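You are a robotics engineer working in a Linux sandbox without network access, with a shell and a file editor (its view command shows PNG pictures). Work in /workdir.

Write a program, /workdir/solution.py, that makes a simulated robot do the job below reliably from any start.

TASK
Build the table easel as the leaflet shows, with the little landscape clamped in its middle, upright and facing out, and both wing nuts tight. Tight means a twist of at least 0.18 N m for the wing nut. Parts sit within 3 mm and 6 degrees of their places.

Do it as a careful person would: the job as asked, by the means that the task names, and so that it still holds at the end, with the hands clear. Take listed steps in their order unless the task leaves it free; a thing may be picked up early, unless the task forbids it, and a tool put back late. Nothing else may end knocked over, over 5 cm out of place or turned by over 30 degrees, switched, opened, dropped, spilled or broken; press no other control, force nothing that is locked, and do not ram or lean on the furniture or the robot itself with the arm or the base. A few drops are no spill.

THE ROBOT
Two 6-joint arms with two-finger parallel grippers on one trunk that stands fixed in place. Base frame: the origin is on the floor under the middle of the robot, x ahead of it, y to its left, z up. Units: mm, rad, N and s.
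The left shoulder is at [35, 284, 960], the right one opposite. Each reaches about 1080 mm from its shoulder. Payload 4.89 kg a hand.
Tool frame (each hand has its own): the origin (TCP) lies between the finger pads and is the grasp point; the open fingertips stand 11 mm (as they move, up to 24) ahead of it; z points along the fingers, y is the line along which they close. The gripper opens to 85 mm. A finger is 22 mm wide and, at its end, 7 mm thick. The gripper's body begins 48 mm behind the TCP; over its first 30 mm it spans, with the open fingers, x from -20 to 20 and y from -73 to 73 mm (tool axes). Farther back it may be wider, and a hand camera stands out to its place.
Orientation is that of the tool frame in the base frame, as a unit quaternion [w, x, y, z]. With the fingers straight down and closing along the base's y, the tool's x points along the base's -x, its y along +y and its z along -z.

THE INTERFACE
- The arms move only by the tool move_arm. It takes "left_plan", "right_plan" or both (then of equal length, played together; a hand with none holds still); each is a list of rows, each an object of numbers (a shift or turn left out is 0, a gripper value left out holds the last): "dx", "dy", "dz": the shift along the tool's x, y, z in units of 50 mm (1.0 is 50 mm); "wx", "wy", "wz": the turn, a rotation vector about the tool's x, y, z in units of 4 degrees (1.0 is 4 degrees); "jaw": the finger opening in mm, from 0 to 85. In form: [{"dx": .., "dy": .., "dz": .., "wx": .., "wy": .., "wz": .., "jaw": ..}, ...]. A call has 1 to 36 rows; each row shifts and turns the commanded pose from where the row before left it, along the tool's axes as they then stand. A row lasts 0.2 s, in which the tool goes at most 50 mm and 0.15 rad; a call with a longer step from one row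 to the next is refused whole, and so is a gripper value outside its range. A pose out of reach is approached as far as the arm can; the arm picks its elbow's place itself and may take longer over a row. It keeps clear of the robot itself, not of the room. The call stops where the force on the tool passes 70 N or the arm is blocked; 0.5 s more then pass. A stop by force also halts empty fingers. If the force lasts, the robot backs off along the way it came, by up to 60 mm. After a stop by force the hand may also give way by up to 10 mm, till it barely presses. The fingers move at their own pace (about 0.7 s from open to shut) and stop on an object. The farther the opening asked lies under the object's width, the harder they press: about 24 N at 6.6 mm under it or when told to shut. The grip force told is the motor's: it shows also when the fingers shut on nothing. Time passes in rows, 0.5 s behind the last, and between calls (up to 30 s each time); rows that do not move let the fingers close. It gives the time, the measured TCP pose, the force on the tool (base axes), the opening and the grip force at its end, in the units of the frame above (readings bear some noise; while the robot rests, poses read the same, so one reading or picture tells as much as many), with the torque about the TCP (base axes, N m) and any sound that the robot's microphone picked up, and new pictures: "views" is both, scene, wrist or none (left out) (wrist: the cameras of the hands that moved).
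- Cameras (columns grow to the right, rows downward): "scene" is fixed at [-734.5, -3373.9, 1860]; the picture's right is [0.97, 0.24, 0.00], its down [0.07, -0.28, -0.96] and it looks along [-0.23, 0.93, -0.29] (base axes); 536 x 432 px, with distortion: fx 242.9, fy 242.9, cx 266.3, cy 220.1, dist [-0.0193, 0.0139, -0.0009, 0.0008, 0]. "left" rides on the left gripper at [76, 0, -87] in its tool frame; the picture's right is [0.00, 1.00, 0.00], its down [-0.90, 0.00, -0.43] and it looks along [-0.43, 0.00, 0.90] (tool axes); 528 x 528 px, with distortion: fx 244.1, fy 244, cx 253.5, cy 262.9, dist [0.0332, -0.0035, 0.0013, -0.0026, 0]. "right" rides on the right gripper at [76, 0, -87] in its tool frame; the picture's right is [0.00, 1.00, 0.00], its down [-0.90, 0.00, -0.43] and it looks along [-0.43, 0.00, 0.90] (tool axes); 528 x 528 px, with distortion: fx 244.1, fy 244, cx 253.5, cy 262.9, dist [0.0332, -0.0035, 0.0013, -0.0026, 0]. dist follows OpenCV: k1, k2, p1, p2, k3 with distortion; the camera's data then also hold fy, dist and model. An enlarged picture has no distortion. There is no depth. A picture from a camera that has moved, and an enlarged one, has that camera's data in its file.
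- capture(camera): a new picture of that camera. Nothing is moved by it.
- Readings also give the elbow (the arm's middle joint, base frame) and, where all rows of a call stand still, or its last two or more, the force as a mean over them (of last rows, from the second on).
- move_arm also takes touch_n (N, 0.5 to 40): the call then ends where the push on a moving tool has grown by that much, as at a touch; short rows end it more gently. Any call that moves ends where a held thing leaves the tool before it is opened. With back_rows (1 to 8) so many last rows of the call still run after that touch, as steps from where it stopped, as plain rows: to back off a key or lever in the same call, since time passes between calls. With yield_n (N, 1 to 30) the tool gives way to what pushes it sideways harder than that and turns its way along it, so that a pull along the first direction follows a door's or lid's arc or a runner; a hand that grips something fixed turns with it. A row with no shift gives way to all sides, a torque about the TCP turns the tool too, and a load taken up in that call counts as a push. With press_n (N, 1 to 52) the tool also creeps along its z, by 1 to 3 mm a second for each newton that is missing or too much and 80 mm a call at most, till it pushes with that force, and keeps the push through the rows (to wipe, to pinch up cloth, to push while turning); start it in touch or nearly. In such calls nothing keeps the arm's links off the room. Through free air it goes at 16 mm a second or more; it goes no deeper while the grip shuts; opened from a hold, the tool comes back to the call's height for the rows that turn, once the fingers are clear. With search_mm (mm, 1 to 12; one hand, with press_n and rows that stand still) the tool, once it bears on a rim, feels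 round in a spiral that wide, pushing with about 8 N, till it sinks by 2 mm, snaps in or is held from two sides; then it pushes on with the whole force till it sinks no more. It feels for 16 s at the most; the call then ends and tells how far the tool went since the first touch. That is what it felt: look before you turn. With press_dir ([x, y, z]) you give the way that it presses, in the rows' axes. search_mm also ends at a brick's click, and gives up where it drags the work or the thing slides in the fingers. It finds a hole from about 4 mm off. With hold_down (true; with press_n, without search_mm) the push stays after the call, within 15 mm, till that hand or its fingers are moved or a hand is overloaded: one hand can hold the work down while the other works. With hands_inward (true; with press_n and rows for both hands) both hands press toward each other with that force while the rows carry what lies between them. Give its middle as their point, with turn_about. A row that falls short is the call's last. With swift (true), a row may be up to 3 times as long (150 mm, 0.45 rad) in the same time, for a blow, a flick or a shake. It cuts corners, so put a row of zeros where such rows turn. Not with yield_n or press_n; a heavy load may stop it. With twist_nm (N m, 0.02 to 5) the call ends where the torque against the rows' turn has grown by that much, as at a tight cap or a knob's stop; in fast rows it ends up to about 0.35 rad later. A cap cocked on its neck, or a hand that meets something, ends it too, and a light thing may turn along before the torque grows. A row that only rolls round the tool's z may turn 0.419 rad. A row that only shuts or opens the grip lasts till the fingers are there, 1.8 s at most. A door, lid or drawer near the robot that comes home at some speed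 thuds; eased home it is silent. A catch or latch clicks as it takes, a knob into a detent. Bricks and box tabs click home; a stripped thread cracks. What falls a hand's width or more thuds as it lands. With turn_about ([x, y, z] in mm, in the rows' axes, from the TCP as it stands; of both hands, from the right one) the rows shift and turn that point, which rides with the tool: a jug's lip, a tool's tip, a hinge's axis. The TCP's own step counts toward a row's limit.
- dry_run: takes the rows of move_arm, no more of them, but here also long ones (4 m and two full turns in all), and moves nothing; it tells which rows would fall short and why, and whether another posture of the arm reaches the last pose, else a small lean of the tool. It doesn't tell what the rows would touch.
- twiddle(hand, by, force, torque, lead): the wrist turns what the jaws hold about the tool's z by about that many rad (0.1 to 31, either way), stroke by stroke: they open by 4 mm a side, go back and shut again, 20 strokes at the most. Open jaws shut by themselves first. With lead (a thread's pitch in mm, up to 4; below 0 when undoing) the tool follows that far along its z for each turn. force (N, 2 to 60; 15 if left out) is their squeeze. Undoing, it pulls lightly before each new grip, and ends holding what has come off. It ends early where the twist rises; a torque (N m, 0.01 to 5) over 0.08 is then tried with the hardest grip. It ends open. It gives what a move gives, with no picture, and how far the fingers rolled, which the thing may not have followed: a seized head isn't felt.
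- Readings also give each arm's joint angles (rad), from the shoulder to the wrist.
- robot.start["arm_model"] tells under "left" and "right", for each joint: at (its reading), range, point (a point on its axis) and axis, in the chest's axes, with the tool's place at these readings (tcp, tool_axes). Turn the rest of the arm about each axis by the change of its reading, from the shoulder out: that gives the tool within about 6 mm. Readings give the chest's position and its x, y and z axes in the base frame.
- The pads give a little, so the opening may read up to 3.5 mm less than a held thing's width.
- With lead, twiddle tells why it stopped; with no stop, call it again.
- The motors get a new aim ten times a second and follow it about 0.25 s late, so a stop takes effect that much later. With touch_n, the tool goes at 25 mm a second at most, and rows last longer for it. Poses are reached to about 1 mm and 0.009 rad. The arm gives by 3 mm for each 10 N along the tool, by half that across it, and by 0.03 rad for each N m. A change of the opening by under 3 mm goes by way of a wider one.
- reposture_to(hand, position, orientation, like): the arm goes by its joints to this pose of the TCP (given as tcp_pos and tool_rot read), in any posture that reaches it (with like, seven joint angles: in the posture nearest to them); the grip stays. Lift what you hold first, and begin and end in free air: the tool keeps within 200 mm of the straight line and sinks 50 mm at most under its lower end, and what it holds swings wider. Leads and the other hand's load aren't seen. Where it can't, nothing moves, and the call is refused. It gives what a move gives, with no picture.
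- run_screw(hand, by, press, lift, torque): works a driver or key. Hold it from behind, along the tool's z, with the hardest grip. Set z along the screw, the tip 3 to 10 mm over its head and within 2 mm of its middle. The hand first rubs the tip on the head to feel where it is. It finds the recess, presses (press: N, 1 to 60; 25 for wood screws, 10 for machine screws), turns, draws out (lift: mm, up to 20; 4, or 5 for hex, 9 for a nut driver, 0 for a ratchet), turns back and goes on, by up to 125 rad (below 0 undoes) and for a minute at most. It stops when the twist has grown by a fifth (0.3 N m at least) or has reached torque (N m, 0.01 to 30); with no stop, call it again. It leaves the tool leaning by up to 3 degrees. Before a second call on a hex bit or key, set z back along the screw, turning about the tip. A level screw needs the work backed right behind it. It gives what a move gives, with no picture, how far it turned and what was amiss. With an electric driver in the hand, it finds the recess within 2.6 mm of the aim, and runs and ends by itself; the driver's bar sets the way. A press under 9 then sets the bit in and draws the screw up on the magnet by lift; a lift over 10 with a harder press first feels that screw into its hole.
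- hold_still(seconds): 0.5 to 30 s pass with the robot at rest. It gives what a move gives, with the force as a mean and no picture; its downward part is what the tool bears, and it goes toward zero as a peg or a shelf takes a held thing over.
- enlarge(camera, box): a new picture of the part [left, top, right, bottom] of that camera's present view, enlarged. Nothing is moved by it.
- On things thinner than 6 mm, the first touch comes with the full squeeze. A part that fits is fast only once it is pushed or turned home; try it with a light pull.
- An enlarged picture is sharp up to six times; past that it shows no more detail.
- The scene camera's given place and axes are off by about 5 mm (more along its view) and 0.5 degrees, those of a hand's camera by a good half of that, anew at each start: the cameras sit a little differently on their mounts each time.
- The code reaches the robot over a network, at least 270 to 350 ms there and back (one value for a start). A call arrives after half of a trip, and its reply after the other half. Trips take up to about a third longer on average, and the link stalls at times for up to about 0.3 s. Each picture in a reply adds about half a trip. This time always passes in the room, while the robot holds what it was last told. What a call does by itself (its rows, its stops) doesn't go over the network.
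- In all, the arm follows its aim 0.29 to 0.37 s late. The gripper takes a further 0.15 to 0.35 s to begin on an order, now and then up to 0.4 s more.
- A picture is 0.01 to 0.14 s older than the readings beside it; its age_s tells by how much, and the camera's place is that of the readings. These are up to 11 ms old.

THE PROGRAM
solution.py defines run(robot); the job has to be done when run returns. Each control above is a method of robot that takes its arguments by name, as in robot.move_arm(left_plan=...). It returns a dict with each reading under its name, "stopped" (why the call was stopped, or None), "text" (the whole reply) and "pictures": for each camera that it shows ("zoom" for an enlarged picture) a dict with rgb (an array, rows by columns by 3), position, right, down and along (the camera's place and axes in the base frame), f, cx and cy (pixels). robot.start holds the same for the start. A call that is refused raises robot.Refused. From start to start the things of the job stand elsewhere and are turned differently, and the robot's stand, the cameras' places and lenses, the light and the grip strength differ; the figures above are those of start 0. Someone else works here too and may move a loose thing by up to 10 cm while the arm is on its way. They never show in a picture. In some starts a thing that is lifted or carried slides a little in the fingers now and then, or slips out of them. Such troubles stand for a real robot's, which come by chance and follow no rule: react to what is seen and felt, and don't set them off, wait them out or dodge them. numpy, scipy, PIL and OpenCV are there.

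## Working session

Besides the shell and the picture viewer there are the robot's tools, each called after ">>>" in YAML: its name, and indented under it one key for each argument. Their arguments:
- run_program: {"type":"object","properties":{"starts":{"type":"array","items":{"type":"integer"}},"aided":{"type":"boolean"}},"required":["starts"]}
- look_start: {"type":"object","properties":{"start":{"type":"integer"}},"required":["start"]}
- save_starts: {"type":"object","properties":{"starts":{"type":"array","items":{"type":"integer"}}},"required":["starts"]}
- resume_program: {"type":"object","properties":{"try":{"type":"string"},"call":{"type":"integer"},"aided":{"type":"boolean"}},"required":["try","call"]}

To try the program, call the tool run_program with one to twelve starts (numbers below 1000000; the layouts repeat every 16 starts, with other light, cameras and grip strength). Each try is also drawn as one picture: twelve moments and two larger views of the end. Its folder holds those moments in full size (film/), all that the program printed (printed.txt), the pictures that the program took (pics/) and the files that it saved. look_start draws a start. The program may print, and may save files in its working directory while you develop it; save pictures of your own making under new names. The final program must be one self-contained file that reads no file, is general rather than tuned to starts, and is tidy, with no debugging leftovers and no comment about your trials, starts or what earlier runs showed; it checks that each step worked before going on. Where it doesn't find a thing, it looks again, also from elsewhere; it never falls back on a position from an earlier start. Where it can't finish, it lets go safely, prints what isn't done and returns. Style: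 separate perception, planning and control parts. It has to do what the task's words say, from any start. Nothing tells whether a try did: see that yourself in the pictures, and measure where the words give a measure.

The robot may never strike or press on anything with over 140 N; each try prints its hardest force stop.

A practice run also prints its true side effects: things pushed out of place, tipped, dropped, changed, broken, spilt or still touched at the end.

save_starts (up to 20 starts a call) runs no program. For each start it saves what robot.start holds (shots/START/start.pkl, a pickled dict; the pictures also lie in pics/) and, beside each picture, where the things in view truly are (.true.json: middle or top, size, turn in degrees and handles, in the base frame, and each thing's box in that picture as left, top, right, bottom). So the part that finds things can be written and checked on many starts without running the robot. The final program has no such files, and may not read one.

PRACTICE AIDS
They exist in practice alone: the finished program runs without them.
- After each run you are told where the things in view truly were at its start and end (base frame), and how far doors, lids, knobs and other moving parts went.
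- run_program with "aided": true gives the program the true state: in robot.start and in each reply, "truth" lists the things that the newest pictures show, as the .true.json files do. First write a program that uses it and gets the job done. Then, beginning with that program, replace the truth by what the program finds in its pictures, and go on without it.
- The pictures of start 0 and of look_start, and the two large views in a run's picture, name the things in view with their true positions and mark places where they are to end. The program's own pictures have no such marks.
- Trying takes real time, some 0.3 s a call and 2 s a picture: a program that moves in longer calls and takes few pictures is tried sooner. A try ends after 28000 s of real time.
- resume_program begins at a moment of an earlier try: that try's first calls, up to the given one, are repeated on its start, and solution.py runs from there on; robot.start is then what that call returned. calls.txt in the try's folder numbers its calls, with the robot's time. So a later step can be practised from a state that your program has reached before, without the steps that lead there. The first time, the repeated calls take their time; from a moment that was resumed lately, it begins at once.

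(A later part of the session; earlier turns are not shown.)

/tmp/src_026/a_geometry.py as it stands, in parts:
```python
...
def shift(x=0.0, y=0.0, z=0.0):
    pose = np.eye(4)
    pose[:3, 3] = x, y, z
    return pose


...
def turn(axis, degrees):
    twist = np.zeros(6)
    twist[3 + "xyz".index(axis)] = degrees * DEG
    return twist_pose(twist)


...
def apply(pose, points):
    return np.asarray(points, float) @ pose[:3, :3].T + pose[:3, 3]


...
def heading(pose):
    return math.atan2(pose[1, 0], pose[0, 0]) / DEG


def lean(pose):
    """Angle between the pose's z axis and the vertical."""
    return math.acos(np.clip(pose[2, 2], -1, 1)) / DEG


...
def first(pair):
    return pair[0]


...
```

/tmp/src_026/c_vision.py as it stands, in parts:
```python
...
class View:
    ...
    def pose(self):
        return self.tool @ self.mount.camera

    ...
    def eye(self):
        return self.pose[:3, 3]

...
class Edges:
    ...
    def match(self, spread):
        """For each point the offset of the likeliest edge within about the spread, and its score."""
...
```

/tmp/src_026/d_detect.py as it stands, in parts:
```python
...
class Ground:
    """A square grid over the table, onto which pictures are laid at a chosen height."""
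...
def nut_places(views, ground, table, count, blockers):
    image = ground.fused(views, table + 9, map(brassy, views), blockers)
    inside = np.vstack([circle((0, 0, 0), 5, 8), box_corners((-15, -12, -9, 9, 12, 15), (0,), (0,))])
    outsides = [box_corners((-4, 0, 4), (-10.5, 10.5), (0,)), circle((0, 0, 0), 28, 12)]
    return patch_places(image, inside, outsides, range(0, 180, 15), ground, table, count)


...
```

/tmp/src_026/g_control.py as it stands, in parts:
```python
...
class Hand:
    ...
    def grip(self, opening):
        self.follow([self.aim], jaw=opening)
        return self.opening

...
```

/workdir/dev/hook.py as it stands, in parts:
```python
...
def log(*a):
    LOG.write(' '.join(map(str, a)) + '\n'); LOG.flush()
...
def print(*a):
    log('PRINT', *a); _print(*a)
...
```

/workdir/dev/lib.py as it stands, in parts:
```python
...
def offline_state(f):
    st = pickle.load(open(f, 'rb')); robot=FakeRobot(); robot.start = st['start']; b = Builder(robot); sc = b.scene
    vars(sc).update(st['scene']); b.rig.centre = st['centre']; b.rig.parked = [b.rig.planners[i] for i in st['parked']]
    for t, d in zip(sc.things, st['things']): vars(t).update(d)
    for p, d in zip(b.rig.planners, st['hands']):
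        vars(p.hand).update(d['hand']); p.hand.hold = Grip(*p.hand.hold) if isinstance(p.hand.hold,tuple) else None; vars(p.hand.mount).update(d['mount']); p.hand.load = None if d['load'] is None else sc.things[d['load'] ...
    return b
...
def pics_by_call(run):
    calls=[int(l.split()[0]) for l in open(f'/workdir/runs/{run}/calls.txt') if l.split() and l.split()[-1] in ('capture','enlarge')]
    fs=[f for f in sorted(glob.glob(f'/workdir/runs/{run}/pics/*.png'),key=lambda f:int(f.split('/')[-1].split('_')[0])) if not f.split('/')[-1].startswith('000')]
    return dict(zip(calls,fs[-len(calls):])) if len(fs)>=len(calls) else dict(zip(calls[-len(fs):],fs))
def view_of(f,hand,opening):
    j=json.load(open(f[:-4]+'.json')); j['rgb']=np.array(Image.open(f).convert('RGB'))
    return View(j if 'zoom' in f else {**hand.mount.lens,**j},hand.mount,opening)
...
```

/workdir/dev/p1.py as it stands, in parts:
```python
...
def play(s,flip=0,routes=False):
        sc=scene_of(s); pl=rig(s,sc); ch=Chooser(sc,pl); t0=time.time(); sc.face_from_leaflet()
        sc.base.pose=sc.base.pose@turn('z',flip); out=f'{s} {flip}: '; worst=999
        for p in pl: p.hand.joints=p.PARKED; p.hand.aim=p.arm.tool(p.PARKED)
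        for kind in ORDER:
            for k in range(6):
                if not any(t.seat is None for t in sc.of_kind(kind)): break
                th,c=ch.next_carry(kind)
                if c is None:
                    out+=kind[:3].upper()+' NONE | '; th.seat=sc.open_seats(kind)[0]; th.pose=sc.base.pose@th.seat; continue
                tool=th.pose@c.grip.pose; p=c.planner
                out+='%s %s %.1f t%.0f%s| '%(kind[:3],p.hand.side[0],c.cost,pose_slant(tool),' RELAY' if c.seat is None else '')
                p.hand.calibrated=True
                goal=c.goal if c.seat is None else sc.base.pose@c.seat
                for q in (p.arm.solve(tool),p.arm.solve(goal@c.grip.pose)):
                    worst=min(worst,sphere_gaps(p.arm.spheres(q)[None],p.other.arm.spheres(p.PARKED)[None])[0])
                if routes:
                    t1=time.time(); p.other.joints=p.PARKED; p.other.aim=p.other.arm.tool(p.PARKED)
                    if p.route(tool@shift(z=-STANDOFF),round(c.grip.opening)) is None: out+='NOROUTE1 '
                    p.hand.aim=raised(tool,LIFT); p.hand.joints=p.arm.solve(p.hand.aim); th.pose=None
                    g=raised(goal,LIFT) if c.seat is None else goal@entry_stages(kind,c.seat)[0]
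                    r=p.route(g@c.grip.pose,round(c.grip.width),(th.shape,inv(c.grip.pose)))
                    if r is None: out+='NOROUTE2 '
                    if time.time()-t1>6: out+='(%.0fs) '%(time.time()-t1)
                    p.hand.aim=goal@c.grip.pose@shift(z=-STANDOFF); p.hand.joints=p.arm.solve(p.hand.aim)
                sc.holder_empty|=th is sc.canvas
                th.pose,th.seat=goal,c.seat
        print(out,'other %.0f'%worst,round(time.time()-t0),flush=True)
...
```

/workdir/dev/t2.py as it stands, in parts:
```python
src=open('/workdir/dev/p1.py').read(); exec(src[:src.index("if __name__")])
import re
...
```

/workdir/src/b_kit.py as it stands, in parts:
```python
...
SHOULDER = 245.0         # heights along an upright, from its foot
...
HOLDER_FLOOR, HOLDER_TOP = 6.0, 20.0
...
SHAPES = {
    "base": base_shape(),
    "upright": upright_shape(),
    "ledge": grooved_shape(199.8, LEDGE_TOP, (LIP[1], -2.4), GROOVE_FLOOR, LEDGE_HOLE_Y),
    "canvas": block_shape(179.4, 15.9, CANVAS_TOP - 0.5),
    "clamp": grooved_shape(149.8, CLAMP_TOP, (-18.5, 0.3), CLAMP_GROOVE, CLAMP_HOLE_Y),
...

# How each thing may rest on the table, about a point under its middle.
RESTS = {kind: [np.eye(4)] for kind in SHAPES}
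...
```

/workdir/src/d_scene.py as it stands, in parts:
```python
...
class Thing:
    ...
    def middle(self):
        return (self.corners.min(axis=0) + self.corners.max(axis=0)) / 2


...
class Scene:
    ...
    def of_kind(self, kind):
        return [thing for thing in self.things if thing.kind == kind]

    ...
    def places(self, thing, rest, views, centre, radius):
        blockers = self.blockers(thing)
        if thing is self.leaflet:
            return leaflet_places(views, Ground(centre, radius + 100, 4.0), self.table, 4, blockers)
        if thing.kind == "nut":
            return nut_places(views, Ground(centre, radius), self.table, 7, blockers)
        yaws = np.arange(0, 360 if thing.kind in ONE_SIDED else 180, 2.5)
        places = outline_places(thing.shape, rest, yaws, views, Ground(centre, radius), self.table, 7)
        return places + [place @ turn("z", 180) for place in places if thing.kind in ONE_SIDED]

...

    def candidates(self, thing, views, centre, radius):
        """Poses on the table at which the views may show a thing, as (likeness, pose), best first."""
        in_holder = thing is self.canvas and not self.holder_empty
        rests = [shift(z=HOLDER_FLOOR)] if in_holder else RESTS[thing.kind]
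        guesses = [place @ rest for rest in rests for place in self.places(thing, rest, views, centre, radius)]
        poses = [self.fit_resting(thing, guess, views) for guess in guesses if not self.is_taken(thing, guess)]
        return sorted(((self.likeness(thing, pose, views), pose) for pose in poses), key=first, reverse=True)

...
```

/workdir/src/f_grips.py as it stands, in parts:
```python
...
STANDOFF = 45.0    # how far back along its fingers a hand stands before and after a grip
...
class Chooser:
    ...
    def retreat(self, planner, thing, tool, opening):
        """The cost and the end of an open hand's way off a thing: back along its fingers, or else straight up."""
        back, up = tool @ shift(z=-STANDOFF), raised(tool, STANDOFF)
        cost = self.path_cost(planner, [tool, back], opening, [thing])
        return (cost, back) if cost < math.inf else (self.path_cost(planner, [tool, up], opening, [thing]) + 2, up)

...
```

```bash
cd /workdir; cat /tmp/a.txt; pkill -f p1.py; python3 - <<'E'
s=open('/workdir/dev/p1.py').read()
s=s.replace("p.hand.aim=goal@c.grip.pose@shift(z=-STANDOFF); p.hand.joints","p.hand.aim=ch.retreat(p,th,goal@c.grip.pose,c.grip.opening)[1]; p.hand.joints")
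open('/workdir/dev/p1.py','w').write(s)
E
export OMP_NUM_THREADS=1; (timeout 560 python3 dev/p1.py r 1 2 3 4 5 6 > /tmp/a.txt 2>&1 &) ; timeout 560 python3 dev/p1.py r 8 9 10 11 12 13 > /tmp/b.txt 2>&1; while pgrep -f "p1.py r" >/dev/null; do sleep 2; done; cat /tmp/a.txt /tmp/b.txt
```

```text
0 0: upr r 0.0 t45| upr r 1.0 t35| led r 5.4 t0| can r 5.1 t15| cla r 0.6 t0| rai r 0.0 t0| nut r 3.2 t12 RELAY| nut r 0.2 t0| nut r 4.1 t25 RELAY| nut r 0.0 t0|  other 245 37
1 0: upr r 0.8 t35| upr r 2.0 t35| led r 5.4 t0| can r 0.4 t0| cla r 0.6 t0| rai r 0.0 t0| nut r 0.3 t0| nut l 3.0 t0|  other 245 26
2 0: upr l 4.6 t52| upr l 5.1 t45 RELAY| upr r 4.7 t58| led l 7.1 t20 RELAY| led r 5.4 t0| can r 0.4 t0| cla r 1.4 t0| rai r 1.2 t15| nut r 0.7 t0| nut r 2.9 t0|  other 48 38
3 0: upr r 1.6 t52| upr r 4.9 t52| led r 9.9 t20 RELAY| led r 5.4 t0| can r 0.4 t0| cla r 0.6 t0| rai r 0.5 t0| nut r 0.0 t0| nut r 0.0 t0|  other 413 28
4 0: upr r 1.3 t52| upr l 3.0 t45| led l 6.7 t0| can r 3.3 t15| cla r 1.8 t12| rai r 1.2 t15| nut r 0.6 t0| nut r 3.2 t12 RELAY| nut l 0.2 t0|  other 279 30
5 0: upr r 0.0 t45| upr l 3.2 t45| led r 5.4 t0| can r 3.6 t30 RELAY| can r 0.4 t0| cla r 0.6 t0| rai r 0.0 t0| nut r 0.0 t0| nut r 2.1 t25 RELAY| nut l 0.0 t0|  other 243 36
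6 0: upr r 1.4 t45| upr r 1.7 t25| led r 5.4 t0| can r 3.3 t15| cla r 0.6 t0| rai r 0.0 t0| nut r 0.6 t0| nut r 1.5 t12 RELAY| nut r 0.5 t0|  other 253 36
8 0: upr r 5.2 t45| upr r 6.3 t25 RELAY| upr r 3.5 t45| led r 8.9 t0| can r 0.4 t0| cla r 0.6 t0| rai r 0.0 t0| nut r 0.0 t0| nut r 0.5 t0|  other 407 24
9 0: upr r 0.4 t45| upr r 0.8 t35| led r 5.4 t0| can r 2.9 t30 RELAY| can r 0.4 t0| cla r 1.4 t0| rai r 0.0 t0| nut r 0.0 t0| nut r 0.0 t0|  other 258 23
10 0: upr r 1.3 t35| upr l 5.2 t52| led r 5.4 t0| can l 4.3 t15 RELAY| can r 0.4 t0| cla r 0.6 t0| rai r 0.0 t0| nut r 0.0 t0| nut r 1.5 t12 RELAY| nut r 0.0 t0|  other 279 32
11 0: upr r 2.7 t52| upr r 13.5 t25 RELAY| upr l 8.0 t58| led r 20.2 t30 RELAY| led r 5.4 t0| can r 0.4 t0| cla r 0.6 t0| rai r 0.0 t0| nut r 1.0 t0| nut r 3.8 t0|  other 55 46
12 0: upr r 1.7 t25| upr r 2.5 t25| led r 5.4 t0| can l 5.9 t30 RELAY| can r 0.4 t0| cla r 0.6 t0| rai r 0.0 t0| nut r 0.0 t0| nut r 1.4 t12 RELAY| nut l 0.0 t0|  other 250 42
13 0: upr r 1.0 t35| upr r 1.1 t45| led r 5.4 t0| can r 2.9 t30 RELAY| can r 0.4 t0| cla r 0.6 t0| rai r 1.0 t0| nut r 0.0 t0| nut r 3.7 t0 RELAY| nut l 3.7 t0|  other 216 36
```

```bash
cd /workdir; grep -h -E "next_carry|PRINT" runs/026_start11/log.txt | head -12; cat dev/e9.py | head -40; cat runs/030_start8/log.txt | cut -c1-200 | tail -30
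```

```text
< next_carry cpu 11 upright right cost 2.5 slant 52 open 36 
< next_carry cpu 2 upright right cost 13.2 slant 25 open 36 RELAY [ 587.3 -475.7  727.1]
PRINT the upright slipped out of the fingers
< next_carry cpu 2 upright right cost 12.9 slant 25 open 36 RELAY [ 587.3 -475.7  727.1]
< next_carry cpu 0 upright left cost 7.9 slant 58 open 36 
< next_carry cpu 2 ledge right cost 19.9 slant 40 open 67 RELAY [ 475.5 -243.5  720.1]
< next_carry cpu 0 ledge right cost 4.5 slant 0 open 12.099999999999998 
< next_carry cpu 1 canvas right cost 0.4 slant 0 open 32 
< next_carry cpu 2 canvas right cost 0.4 slant 0 open 32 
< next_carry cpu 2 clamp right cost 1.6 slant 0 open 67 
PRINT the clamp is lost
PRINT the clamp is lost
rng = np.random.default_rng(2); out = []
pl = b.rig.planners[1]; hand = pl.hand; arm = pl.arm
b.scene.headroom = 690; b.scene.elbowroom = 5000
b.rig.park(b.rig.planners[0])
q0 = np.array([-0.9, 0.0, 2.1, 2.1, 1.57, 0.0]); hand.travel(np.linspace(hand.joints, q0, 30), 36.0)
def rows_of(poses):
    path = [hand.aim] + poses
    steps = np.array([pose_twist(inv(a) @ c) for a, c in zip(path, path[1:])])
    return [dict(zip(("dx", "dy", "dz", "wx", "wy", "wz"), row)) for row in (steps / np.repeat([50, 4 * DEG], 3)).round(6).tolist()]
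n = 0
while n < 260:
    T = shift(rng.uniform(120, 520), rng.uniform(-760, 0), rng.uniform(735, 860)) @ turn('z', rng.uniform(0, 360)) @ turn('y', rng.uniform(0, 66)) @ turn('z', rng.choice([0, 180])) @ POINTING_DOWN
    qs = arm.trace([raised(T, h) for h in np.linspace(100, 0, 26)])
    if len(qs) < 26: continue
    c = pl.clearance(qs, 85)
    if c[0] < 25 or c[-1] > 32 or c[-1] < -15 or pl.lowest(qs, 85) < 715: continue
    way = np.vstack([np.linspace(hand.joints, qs[0], 11)[1:-1], qs])
    if pl.clearance(way[:10], 85).min() < 25: continue
    n += 1
    r = robot.r.dry_run(right_plan=rows_of(list(arm.forward(way)[0])))
    out.append((way, {k: v for k, v in r.items() if k != 'pictures'}))
pickle.dump(out, open('dry.pkl', 'wb'))
  #1 t6 move_arm {'left_plan': 22}  tcp [ 349.7  424.1 1399.1] F [ 0.3 -0.6  0.3] T [1. 2. 0.] gap 85.2  
  #2 t9 move_arm {'right_plan': 12}  tcp [ 438.3 -681.1  944.7] F [0.2 0.1 0.3] T [0. 0. 2.] gap 85.4  
STATE 2
PRINT calls 2 cpu 28 real 158
```

```bash
cd /workdir; for d in runs/01[0-9]_* runs/02[0-46]_*; do [ -f $d/log.txt ] && grep -B6 "PRINT the .* slipped" $d/log.txt | grep -E "^  #|PRINT" | grep -B2 PRINT | grep -v "^--" | sed "s/move_arm {'\(right\|left\)_plan': //; s/ F \[.*gap/ gap/; s/  */ /g" | cut -c1-110 | paste - - - | sed "s|^|${d#runs/} |" ; done | cut -c1-290; for d in runs/01[0-9]_* runs/02[0-46]_*; do [ -f $d/log.txt ] && echo -n "${d#runs/}:$(grep -c '^> grasp' $d/log.txt) "; done
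```

```text
024_start14  #51 t196 1} [0.0] tcp [ 337.7 -348.4 745.6] gap 20.0 	 #52 t198 6} tcp [ 338.8 -348.2 785.2] gap 0.0 stopped in row 6 (right hand): the held thing left the tool; th	PRINT the upright slipped out of the fingers
024_start15  #99 t302 6} tcp [ 489.4 -315.7 803.1] gap 6.7 	 #100 t306 35} tcp [ 561. -389.6 931.9] gap 0.0 stopped in row 10 (right hand): the held thing left the tool; 	PRINT the ledge slipped out of the fingers
024_start15  #268 t752 6} tcp [ 260.1 -821.2 786.7] gap 14.9 	 #269 t758 26} tcp [ 462.6 -648.1 1014. ] gap 0.1 stopped in row 20 (right hand): the held thing left the tool	PRINT the nut slipped out of the fingers
024_start2  #189 t575 1} [0.0] tcp [ 435.6 -262.1 746. ] gap 52.9 	 #190 t578 6} tcp [ 436.1 -262.4 785.5] gap 0.1 stopped in row 6 (right hand): the held thing left the tool; t	PRINT the clamp slipped out of the fingers
026_start0  #133 t388 5} tcp [ 691.4 -293. 785.3] gap 24.2 	 #134 t394 36} tcp [ 783.2 -130.8 979.3] gap 0.0 stopped in row 23 (right hand): the held thing left the tool;	PRINT the rail slipped out of the fingers
026_start0  #145 t419 1} [0.0] tcp [ 779.7 -161.5 745. ] gap 24.0 	 #146 t421 6} tcp [ 780. -163.3 783.5] gap 0.0 stopped in row 6 (right hand): the held thing left the tool; th	PRINT the rail slipped out of the fingers
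026_start0  #157 t448 1} [0.0] tcp [ 780.7 -162.3 745.9] gap 24.1 	 #158 t450 6} tcp [ 781. -162.1 784.9] gap 0.0 	PRINT the rail slipped out of the fingers
026_start11  #54 t190 1} [0.0] tcp [ 362.4 -297.5 748.3] gap 19.9 	 #55 t193 5} tcp [ 362. -298. 788.2] gap 0.0 stopped in row 5 (right hand): the held thing left the tool; the 	PRINT the upright slipped out of the fingers
026_start3  #100 t310 5} tcp [ 422.7 -350.7 802. ] gap 6.8 	 #101 t314 35} tcp [ 423.8 -351.3 1056.8] gap 0.1 stopped in row 13 (right hand): the held thing left the tool	PRINT the ledge slipped out of the fingers
026_start5  #287 t809 5} tcp [ 526.8 -104. 784.8] gap 14.6 	 #288 t812 20} tcp [588.6 -56.6 920.5] gap 0.0 stopped in row 9 (left hand): the held thing left the tool; the	PRINT the nut slipped out of the fingers
026_start5  #300 t839 5} tcp [533. -99. 785.1] gap 14.7 	 #301 t841 36} tcp [544.3 -91.9 846.8] gap 0.2 stopped in row 8 (left hand): the held thing left the tool; the	PRINT the nut slipped out of the fingers
010_start0:0 011_start0:0 012_start0:0 013_start0:0 014_start0:0 015_start0:0 016_start0:0 017_start0:0 017_start1:0 017_start2:0 017_start4:0 018_start2:0 019_start2:0 020_start0:1 020_start11:11 020_start5:5 020_start8:9 021_start1:1 021_start12:0 021_start5:1 021_start8:1 022_start12:0 022_start14:0 022_start15:0 022_start2:0 023_start12:1 023_start14:0 023_start15:1 023_start2:1 024_start12:10 024_start14:11 024_start15:13 024_start2:12 026_start0:13 026_start1:1 026_start10:8 026_start11:8 026_start13:9 026_start3:12 026_start4:10 026_start5:12 026_start6:9 026_start7:8 026_start8:9 026_start9:9 
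```

```bash
cd /workdir; cat dev/e7.py; for s in 0 4 8 15; do echo == $s; grep -E "DROP|truth|STATE|PRINT" runs/025_start$s/log.txt | grep -v "fit " | cut -c1-110 | tail -32 | paste - - | cut -c1-200; done
```

```text
b.looker.survey(); b.scene.face_from_leaflet(); sc = b.scene; sc.holder_empty = False
rng = np.random.default_rng(int(abs(b.rig.centre[0] * 10)))
def truth(th):
    return [t for t in robot.truth if t['name'] == NAMES[th.kind]]
def drop(th, h):
    picks = [p for p in b.chooser.picks(th) if p.planner.hand.calibrated]
    if not picks: log('RESULT no pick', th.kind); return False
    c = picks[0]; pl, hand = c.planner, c.planner.hand
    for _ in range(3):
        if b.approach(th, c): break
    b.grasp(th, hand, c.grip); start = hand.tool @ hand.held
    try:
        hand.line(raised(hand.aim, 40), 8.0)
        places = [p for p in b.chooser.free_places(th, 40) if b.chooser.pick_cost(pl, th, p, hand.hold) < 1e9]
        places.sort(key=lambda p: sc.overhang(p[:3, 3]) - sc.gaps(np.r_[p[:3, 3] + 10 * UP, 0][None], [th, 'table'])[0])
        b.rig.go(pl, raised(places[0], h) @ hand.hold.pose)
        at = hand.tool @ hand.held; hand.load = None
        side = apply(hand.aim, (0, 0, 0)) + np.r_[unit(rng.normal(size=2)) * 25, 0]
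        if h > 50: hand.follow([hand.aim] + between(hand.aim, shift(*(side - hand.aim[:3, 3])) @ hand.aim, 13, 5)[1:], jaw=c.grip.width + 5)
        else: hand.grip(c.grip.width + 5)
    except Slipped:
        at = start; hand.load = None; log('RESULT real slip')
    hand.grip(c.grip.opening); hand.rest(1.0)
    views = b.looker.look_over(pl, np.r_[at[:2, 3], sc.table], 2)
    ts = sorted(truth(th), key=lambda t: np.linalg.norm(np.array(t['centre'][:2]) - at[:2, 3]))
    log('RESULT', th.kind, h, 'call', robot.n, 'from', at[:3, 3], ts and {k: v for k, v in ts[0].items() if k not in ('name', 'box')})
    save_state(b)
    return not sc.find([th], views, np.r_[at[:2, 3], sc.table], 200) and abs(ts[0]['tilt']) < 5
for th, hs in ((sc.of_kind('nut')[0], (40, 40, 100, 100, 200, 200)), (sc.of_kind('nut')[1], (200, 100, 200, 100)), (sc.of_kind('rail')[0], (100, 220, 220)), (sc.of_kind('clamp')[0], (100, 220, 220)), (sc.of_kind('ledge')[0], (100, 250)), (sc.canvas, (40, 40, 100, 100))):
    for h in hs:
        try:
            if not drop(th, h): break
        except (Trouble, IndexError) as e:
            log('RESULT trouble', th.kind, e); break
    if any(p.hand.load for p in b.rig.planners): break
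== 0
STATE 42	STATE 56
STATE 70	STATE 84
STATE 99	STATE 119
STATE 132	STATE 148
STATE 162	STATE 177
STATE 191	STATE 205
STATE 225	STATE 225
PRINT calls 225 cpu 179 real 943	
== 4
STATE 44	STATE 58
STATE 72	STATE 86
STATE 100	STATE 114
STATE 128	STATE 142
STATE 156	STATE 170
STATE 186	STATE 200
STATE 214	STATE 228
STATE 228	PRINT calls 228 cpu 165 real 899
== 8
STATE 46	STATE 62
STATE 78	STATE 92
STATE 106	STATE 127
STATE 142	STATE 156
STATE 170	STATE 184
STATE 199	STATE 214
STATE 235	STATE 255
STATE 270	STATE 270
PRINT calls 270 cpu 188 real 1112	
== 15
STATE 44	STATE 60
STATE 75	STATE 90
STATE 104	STATE 118
STATE 133	STATE 147
STATE 167	STATE 181
STATE 196	STATE 216
STATE 236	STATE 250
STATE 250	PRINT calls 250 cpu 177 real 1030
```

```bash
cd /workdir; for s in 0 4 8 15; do echo == $s; grep -E "RESULT" runs/025_start$s/log.txt | python3 -c "
import sys,re
for l in sys.stdin:
    m=re.search(r\"RESULT (\w+) (\d+) call (\d+).*'centre': (\[.*?\]).*\",l)
    if not m: print(l.strip()[:100]); continue
    print(m[1],m[2],'#'+m[3],m[4],*re.findall(r\"'(yaw|tilt)': (-?[\d.]+)\",l)[0],*re.findall(r\"'(yaw|tilt)': (-?[\d.]+)\",l)[1],re.findall(r\"'foot_top_z': (\[.*?\])\",l)[0])
" | paste - - | column -t -s$'\t'; done; grep RESULT runs/025_start0/log.txt | head -1
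```

```text
== 0
== 4
== 8
== 15
RESULT no pick nutbash: column: command not found
bash: column: command not found
bash: column: command not found
bash: column: command not found
```

```bash
cd /workdir; for s in 0 4 8 15; do echo == $s; grep -E "RESULT" runs/025_start$s/log.txt | python3 -c "
import sys,re
for l in sys.stdin:
    m=re.search(r\"RESULT (\w+) (\d+) call (\d+).*'centre': (\[.*?\]).*\",l)
    if not m: print(l.strip()[:100]); continue
    print(m[1],m[2],'#'+m[3],m[4],*re.findall(r\"'(yaw|tilt)': (-?[\d.]+)\",l)[0],*re.findall(r\"'(yaw|tilt)': (-?[\d.]+)\",l)[1],re.findall(r\"'foot_top_z': (\[.*?\])\",l)[0])
" | paste - - ; done; grep RESULT runs/025_start4/log.txt | sed -n 5p
```

```text
== 0
RESULT no pick nut	nut 200 #42 [692.0, -85.0, 727.0] yaw 96.0 tilt 90 [715.0, 740.0]
rail 100 #56 [748.0, -259.0, 727.0] yaw -20.0 tilt 0 [720.0, 734.0]	rail 220 #70 [745.0, -262.0, 727.0] yaw -35.0 tilt 0 [720.0, 734.0]
rail 220 #84 [743.0, -264.0, 727.0] yaw -31.0 tilt 0 [720.0, 734.0]	clamp 100 #99 [786.0, -151.0, 732.0] yaw 20.0 tilt 0 [720.0, 744.0]
clamp 220 #119 [787.0, -152.0, 732.0] yaw 20.0 tilt 0 [720.0, 744.0]	RESULT real slip
clamp 220 #132 [762.0, -110.0, 732.0] yaw 19.0 tilt 0 [720.0, 744.0]	ledge 100 #148 [540.0, -61.0, 735.0] yaw 132.0 tilt 0 [720.0, 750.0]
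ledge 250 #162 [588.0, -35.0, 735.0] yaw 179.0 tilt 180 [720.0, 750.0]	canvas 40 #177 [764.0, -195.0, 785.0] yaw -10.0 tilt 0 [720.0, 850.0]
canvas 40 #191 [832.0, -174.0, 785.0] yaw 11.0 tilt 0 [720.0, 850.0]	canvas 100 #205 [787.0, -174.0, 785.0] yaw 11.0 tilt 0 [720.0, 850.0]
canvas 100 #225 [788.0, -175.0, 785.0] yaw 10.0 tilt 0 [720.0, 850.0]	
== 4
nut 40 #44 [664.0, -277.0, 729.0] yaw 161.0 tilt 0 [720.0, 739.0]	nut 40 #58 [664.0, -277.0, 729.0] yaw 160.0 tilt 0 [720.0, 739.0]
nut 100 #72 [663.0, -277.0, 729.0] yaw 161.0 tilt 0 [720.0, 739.0]	nut 100 #86 [664.0, -277.0, 729.0] yaw 161.0 tilt 0 [720.0, 739.0]
nut 200 #100 [663.0, -256.0, 727.0] yaw -172.0 tilt 125 [715.0, 739.0]	RESULT no pick nut
rail 100 #114 [723.0, -276.0, 727.0] yaw 53.0 tilt 180 [720.0, 734.0]	clamp 100 #128 [644.0, -206.0, 732.0] yaw -160.0 tilt 0 [720.0, 744.0]
clamp 220 #142 [643.0, -211.0, 732.0] yaw -158.0 tilt 0 [720.0, 744.0]	clamp 220 #156 [643.0, -215.0, 732.0] yaw -161.0 tilt 0 [720.0, 744.0]
ledge 100 #170 [596.0, -7.0, 735.0] yaw 145.0 tilt 180 [720.0, 750.0]	canvas 40 #186 [554.0, -122.0, 785.0] yaw 170.0 tilt 0 [720.0, 850.0]
canvas 40 #200 [553.0, -123.0, 785.0] yaw 169.0 tilt 0 [720.0, 850.0]	canvas 100 #214 [552.0, -123.0, 785.0] yaw 170.0 tilt 0 [720.0, 850.0]
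canvas 100 #228 [552.0, -124.0, 785.0] yaw 170.0 tilt 0 [720.0, 850.0]	
== 8
nut 40 #46 [443.0, -523.0, 729.0] yaw -80.0 tilt 0 [720.0, 739.0]	nut 40 #62 [442.0, -521.0, 729.0] yaw 101.0 tilt 0 [720.0, 739.0]
nut 100 #78 [453.0, -514.0, 727.0] yaw -59.0 tilt 90 [715.0, 740.0]	nut 200 #92 [453.0, -514.0, 727.0] yaw -59.0 tilt 90 [715.0, 740.0]
rail 100 #106 [330.0, -785.0, 727.0] yaw 55.0 tilt 0 [720.0, 734.0]	rail 220 #127 [331.0, -786.0, 727.0] yaw -129.0 tilt 0 [720.0, 734.0]
rail 220 #142 [286.0, -748.0, 727.0] yaw 39.0 tilt 0 [720.0, 734.0]	clamp 100 #156 [374.0, -809.0, 732.0] yaw 18.0 tilt 0 [720.0, 744.0]
clamp 220 #170 [375.0, -807.0, 732.0] yaw 21.0 tilt 0 [720.0, 744.0]	clamp 220 #184 [374.0, -802.0, 732.0] yaw 12.0 tilt 0 [720.0, 744.0]
ledge 100 #199 [333.0, -568.0, 735.0] yaw 53.0 tilt 0 [720.0, 750.0]	ledge 250 #214 [293.0, -535.0, 735.0] yaw 48.0 tilt 180 [720.0, 750.0]
canvas 40 #235 [443.0, -656.0, 785.0] yaw -170.0 tilt 0 [720.0, 850.0]	canvas 40 #255 [440.0, -654.0, 785.0] yaw -170.0 tilt 0 [720.0, 850.0]
canvas 100 #270 [456.0, -726.0, 743.0] yaw 9.0 tilt 76 [720.0, 767.0]	
== 15
nut 40 #44 [395.0, -515.0, 729.0] yaw -79.0 tilt 0 [720.0, 739.0]	nut 200 #60 [395.0, -515.0, 729.0] yaw -79.0 tilt 0 [720.0, 739.0]
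nut 100 #75 [394.0, -515.0, 729.0] yaw 110.0 tilt 0 [720.0, 739.0]	nut 200 #90 [415.0, -513.0, 727.0] yaw -91.0 tilt 125 [715.0, 739.0]
rail 100 #104 [284.0, -758.0, 727.0] yaw 11.0 tilt 0 [720.0, 734.0]	rail 220 #118 [284.0, -758.0, 727.0] yaw 9.0 tilt 0 [720.0, 734.0]
rail 220 #133 [284.0, -757.0, 727.0] yaw 5.0 tilt 0 [720.0, 734.0]	clamp 100 #147 [393.0, -669.0, 732.0] yaw -170.0 tilt 0 [720.0, 744.0]
RESULT trouble clamp the fingers missed the clamp	ledge 100 #167 [283.0, -477.0, 735.0] yaw -19.0 tilt 0 [720.0, 750.0]
ledge 250 #181 [284.0, -472.0, 735.0] yaw -20.0 tilt 0 [720.0, 750.0]	canvas 40 #196 [460.0, -760.0, 785.0] yaw -130.0 tilt 0 [720.0, 850.0]
canvas 40 #216 [461.0, -758.0, 785.0] yaw -130.0 tilt 0 [720.0, 850.0]	canvas 100 #236 [460.0, -760.0, 785.0] yaw -130.0 tilt 0 [720.0, 850.0]
canvas 100 #250 [460.0, -759.0, 785.0] yaw -130.0 tilt 0 [720.0, 850.0]	
RESULT nut 200 call 100 from [ 662.4 -277.3  919.3] {'centre': [663.0, -256.0, 727.0], 'size': [39.0, 15.0, 19.0], 'yaw': -172.0, 'tilt': 125, 'foot_top_z': [715.0, 739.0]}
```

```bash
cd /workdir; python3 - <<'E'
def sub(f,a,b,n=1):
    s=open(f).read(); assert s.count(a)>=1,(f,a); open(f,'w').write(s.replace(a,b,n))
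s=open('src/b_kit.py').read()
a=s.index('# How each thing may rest')
s=s[:a]+'''
def resting(kind, turned):
    """The pose in which a part, turned so, rests on the table about a point under its middle."""
    corners = apply(turned, SHAPES[kind].corners)
    return shift(*-(corners.min(axis=0) + corners.max(axis=0))[:2] / 2, -corners[:, 2].min()) @ turned


def same_way_up(a, b):
    return a[2, :3] @ b[2, :3] > 0.99


# How each thing may rest on the table: as it should, and toppled by a fall.
RESTS = {kind: [np.eye(4)] for kind in SHAPES}
RESTS["upright"] = [shift(0, SHOULDER / 2, 7) @ turn("x", 90)]
RESTS["canvas"] += [shift(z=HOLDER_FLOOR), shift(z=HOLDER_TOP)]
TOPPLED = collections.defaultdict(list, {
    "ledge": [resting("ledge", turn("x", roll)) for roll in (180, 90, -90)],
    "clamp": [resting("clamp", turn("x", roll)) for roll in (180, 90, -90)],
    "rail": [resting("rail", turn("x", 90))],
    "nut": [resting("nut", turn("x", tilt) @ turn("z", roll)) for tilt, roll in ((90, 16.5), (90, -16.5), (126, 0))],
})
ONE_SIDED = ("upright", "ledge", "canvas", "clamp")
'''
open('src/b_kit.py','w').write(s)
sub('src/d_scene.py','''    def candidates(self, thing, views, centre, radius):
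        """Poses on the table at which the views may show a thing, as (likeness, pose), best first."""
        in_holder = thing is self.canvas and not self.holder_empty
        rests = [shift(z=HOLDER_FLOOR)] if in_holder else RESTS[thing.kind]
''','''    def candidates(self, thing, views, centre, radius, toppled=False):
        """Poses on the table at which the views may show a thing, as (likeness, pose), best first."""
        in_holder = thing is self.canvas and not self.holder_empty
        rests = TOPPLED[thing.kind] if toppled else [shift(z=HOLDER_FLOOR)] if in_holder else RESTS[thing.kind]
''')
sub('src/d_scene.py','''            return nut_places(views, Ground(centre, radius), self.table, 7, blockers)
''','''            places = nut_places(views, Ground(centre, radius), self.table, 7, blockers)
            return places + [place @ turn("z", 180) for place in places if lean(rest) > 45]
''')
E
cat > dev/r1.py <<'E'
exec(open('/workdir/dev/lib.py').read())
import re
for run in sys.argv[2:]:
    P=pics_by_call(run)
    for l in open(f'/workdir/runs/{run}/log.txt'):
        m=re.match(r"RESULT (\w+) (\d+) call (\d+) from \[(.*?)\] (\{.*\})",l)
        if not m or m[1] not in sys.argv[1]: continue
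        n=int(m[3]); t=eval(m[5]); b=offline_state(f'/workdir/runs/{run}/state_{n}.pkl'); sc=b.scene
        th=[x for x in sc.of_kind(m[1]) if x.pose is None][0]
        ks=[k for k in P if k<=n][-2:]; hand=b.rig.planners['right' in P[ks[0]]].hand
        vs=[view_of(P[k],hand,45) for k in ks]; c=np.r_[np.array(m[4].split(),float)[:2],sc.table]; out=''; t0=time.time()
        for top in (False,True):
            for lk,p in sc.candidates(th,vs,c,240,top)[:3]:
                mid=apply(p,(th.shape.low+th.shape.high)/2)
                out+=' %.2f d%.0f l%.0f/%.0f y%.0f,'%(lk,np.linalg.norm(mid[:2]-t['centre'][:2]),lean(p),math.degrees(math.asin(p[2,0])),(heading(p)-t['yaw']+90)%180-90)
            out+=' |'
        print(run[-7:],m[1],n,'tilt',t['tilt'],out,'%.0fs'%(time.time()-t0),flush=True)
E
export OMP_NUM_THREADS=1; (python3 dev/r1.py nut,ledge 025_start0 025_start4 > /tmp/a.txt 2>&1 &); python3 dev/r1.py nut,ledge 025_start8 025_start15 > /tmp/b.txt 2>&1; while pgrep -f "dev/r1.py" >/dev/null; do sleep 2; done; cat /tmp/a.txt /tmp/b.txt
```

```text
_start0 nut 42 tilt 90  0.50 d4 l0/0 y-40, | 0.58 d5 l90/16 y-38, 0.51 d8 l90/16 y-37, 0.51 d6 l90/-16 y-36, | 2s
_start0 ledge 148 tilt 0  0.96 d2 l0/0 y-0, 0.35 d1 l0/0 y-0, 0.30 d170 l0/0 y23, | 0.89 d1 l180/0 y-0, 0.49 d20 l90/0 y-0, 0.47 d20 l90/-0 y0, | 11s
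_start0 ledge 162 tilt 180  0.72 d1 l0/0 y-0, 0.54 d1 l0/0 y-0, 0.41 d111 l0/0 y1, | 0.91 d1 l180/-0 y-0, 0.75 d1 l180/0 y-0, 0.54 d55 l180/0 y-0, | 15s
_start4 nut 44 tilt 0  0.80 d1 l0/0 y-1, 0.41 d243 l0/0 y-29, 0.09 d188 l0/0 y-13, | 0.58 d187 l90/-16 y-13, 0.56 d237 l90/-16 y-30, 0.54 d6 l126/0 y-17, | 4s
_start4 nut 58 tilt 0  0.79 d1 l0/0 y-1, 0.25 d239 l0/0 y-14, 0.11 d187 l0/0 y-10, | 0.68 d244 l90/-16 y-6, 0.60 d186 l90/-16 y-11, 0.56 d6 l126/-0 y-13, | 3s
_start4 nut 72 tilt 0  0.77 d1 l0/0 y-1, 0.26 d239 l0/0 y-13, 0.15 d189 l0/0 y-12, | 0.66 d236 l90/-16 y-10, 0.55 d188 l90/-16 y-11, 0.54 d6 l126/-0 y-19, | 3s
_start4 nut 86 tilt 0  0.82 d1 l0/0 y1, 0.27 d180 l0/0 y51, 0.21 d249 l0/0 y-26, | 0.56 d1 l90/16 y6, 0.55 d2 l126/-0 y8, 0.45 d177 l90/-16 y52, | 4s
_start4 nut 100 tilt 125  0.54 d5 l0/0 y-13, 0.39 d240 l0/0 y22, 0.32 d193 l0/0 y20, | 0.73 d1 l126/-0 y-0, 0.65 d2 l90/16 y-15, 0.57 d6 l90/-16 y-17, | 3s
_start4 ledge 170 tilt 180  0.73 d1 l0/0 y-0, 0.47 d1 l0/0 y-1, 0.41 d110 l0/0 y1, | 0.97 d1 l180/-0 y-1, 0.60 d1 l180/0 y-1, 0.45 d145 l90/-0 y-10, | 9s
_start8 nut 46 tilt 0  0.80 d1 l0/0 y1, | 0.59 d2 l90/16 y7, 0.53 d4 l90/-16 y8, 0.51 d5 l126/0 y-3, | 2s
_start8 nut 62 tilt 0  0.80 d0 l0/0 y1, | 0.57 d4 l90/16 y9, 0.54 d2 l90/16 y7, 0.50 d2 l90/-16 y0, | 2s
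_start8 nut 78 tilt 90  0.63 d4 l0/0 y-3, | 0.83 d0 l90/-16 y-0, 0.60 d1 l126/-0 y2, 0.59 d2 l90/16 y3, | 2s
_start8 nut 92 tilt 90  0.55 d4 l0/0 y-1, 0.52 d87 l0/0 y-45, | 0.86 d0 l90/-16 y-0, 0.58 d2 l126/0 y4, 0.55 d4 l90/16 y-1, | 2s
_start8 ledge 199 tilt 0  0.88 d1 l0/0 y0, 0.41 d0 l0/0 y0, 0.39 d148 l0/0 y28, | 0.92 d1 l180/-0 y0, 0.51 d1 l180/-0 y0, 0.49 d18 l90/0 y0, | 13s
_start8 ledge 214 tilt 180  0.77 d0 l0/0 y0, 0.62 d0 l0/0 y0, 0.39 d110 l0/0 y16, | 0.94 d0 l180/0 y0, 0.78 d0 l180/-0 y0, 0.62 d15 l90/-0 y0, | 10s
start15 nut 44 tilt 0  0.41 d1 l0/0 y1, | 0.49 d4 l90/-16 y8, 0.47 d4 l126/0 y14, 0.46 d3 l90/-16 y13, | 2s
start15 nut 60 tilt 0  0.83 d1 l0/0 y-1, 0.47 d44 l0/0 y45, | 0.63 d44 l90/-16 y39, 0.55 d42 l126/-0 y32, 0.51 d2 l90/-16 y-19, | 3s
start15 nut 75 tilt 0  0.83 d1 l0/0 y-1, 0.51 d44 l0/0 y3, | 0.83 d42 l90/-16 y16, 0.59 d2 l90/-16 y-11, 0.55 d5 l126/0 y1, | 2s
start15 nut 90 tilt 125  0.41 d2 l0/0 y12, 0.41 d54 l0/0 y34, | 0.79 d50 l90/-16 y38, 0.74 d1 l126/-0 y2, 0.68 d49 l90/16 y38, | 2s
start15 ledge 167 tilt 0  0.88 d1 l0/0 y-0, 0.55 d1 l0/0 y-0, 0.50 d56 l0/0 y-0, | 0.87 d1 l180/-0 y-0, 0.63 d1 l180/0 y-0, 0.50 d110 l180/0 y-0, | 11s
start15 ledge 181 tilt 0  0.84 d2 l0/0 y-0, 0.49 d2 l0/0 y-0, 0.49 d57 l0/0 y-0, | 0.80 d2 l180/0 y-0, 0.58 d1 l180/0 y-0, 0.46 d19 l90/-0 y1, | 9s
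```

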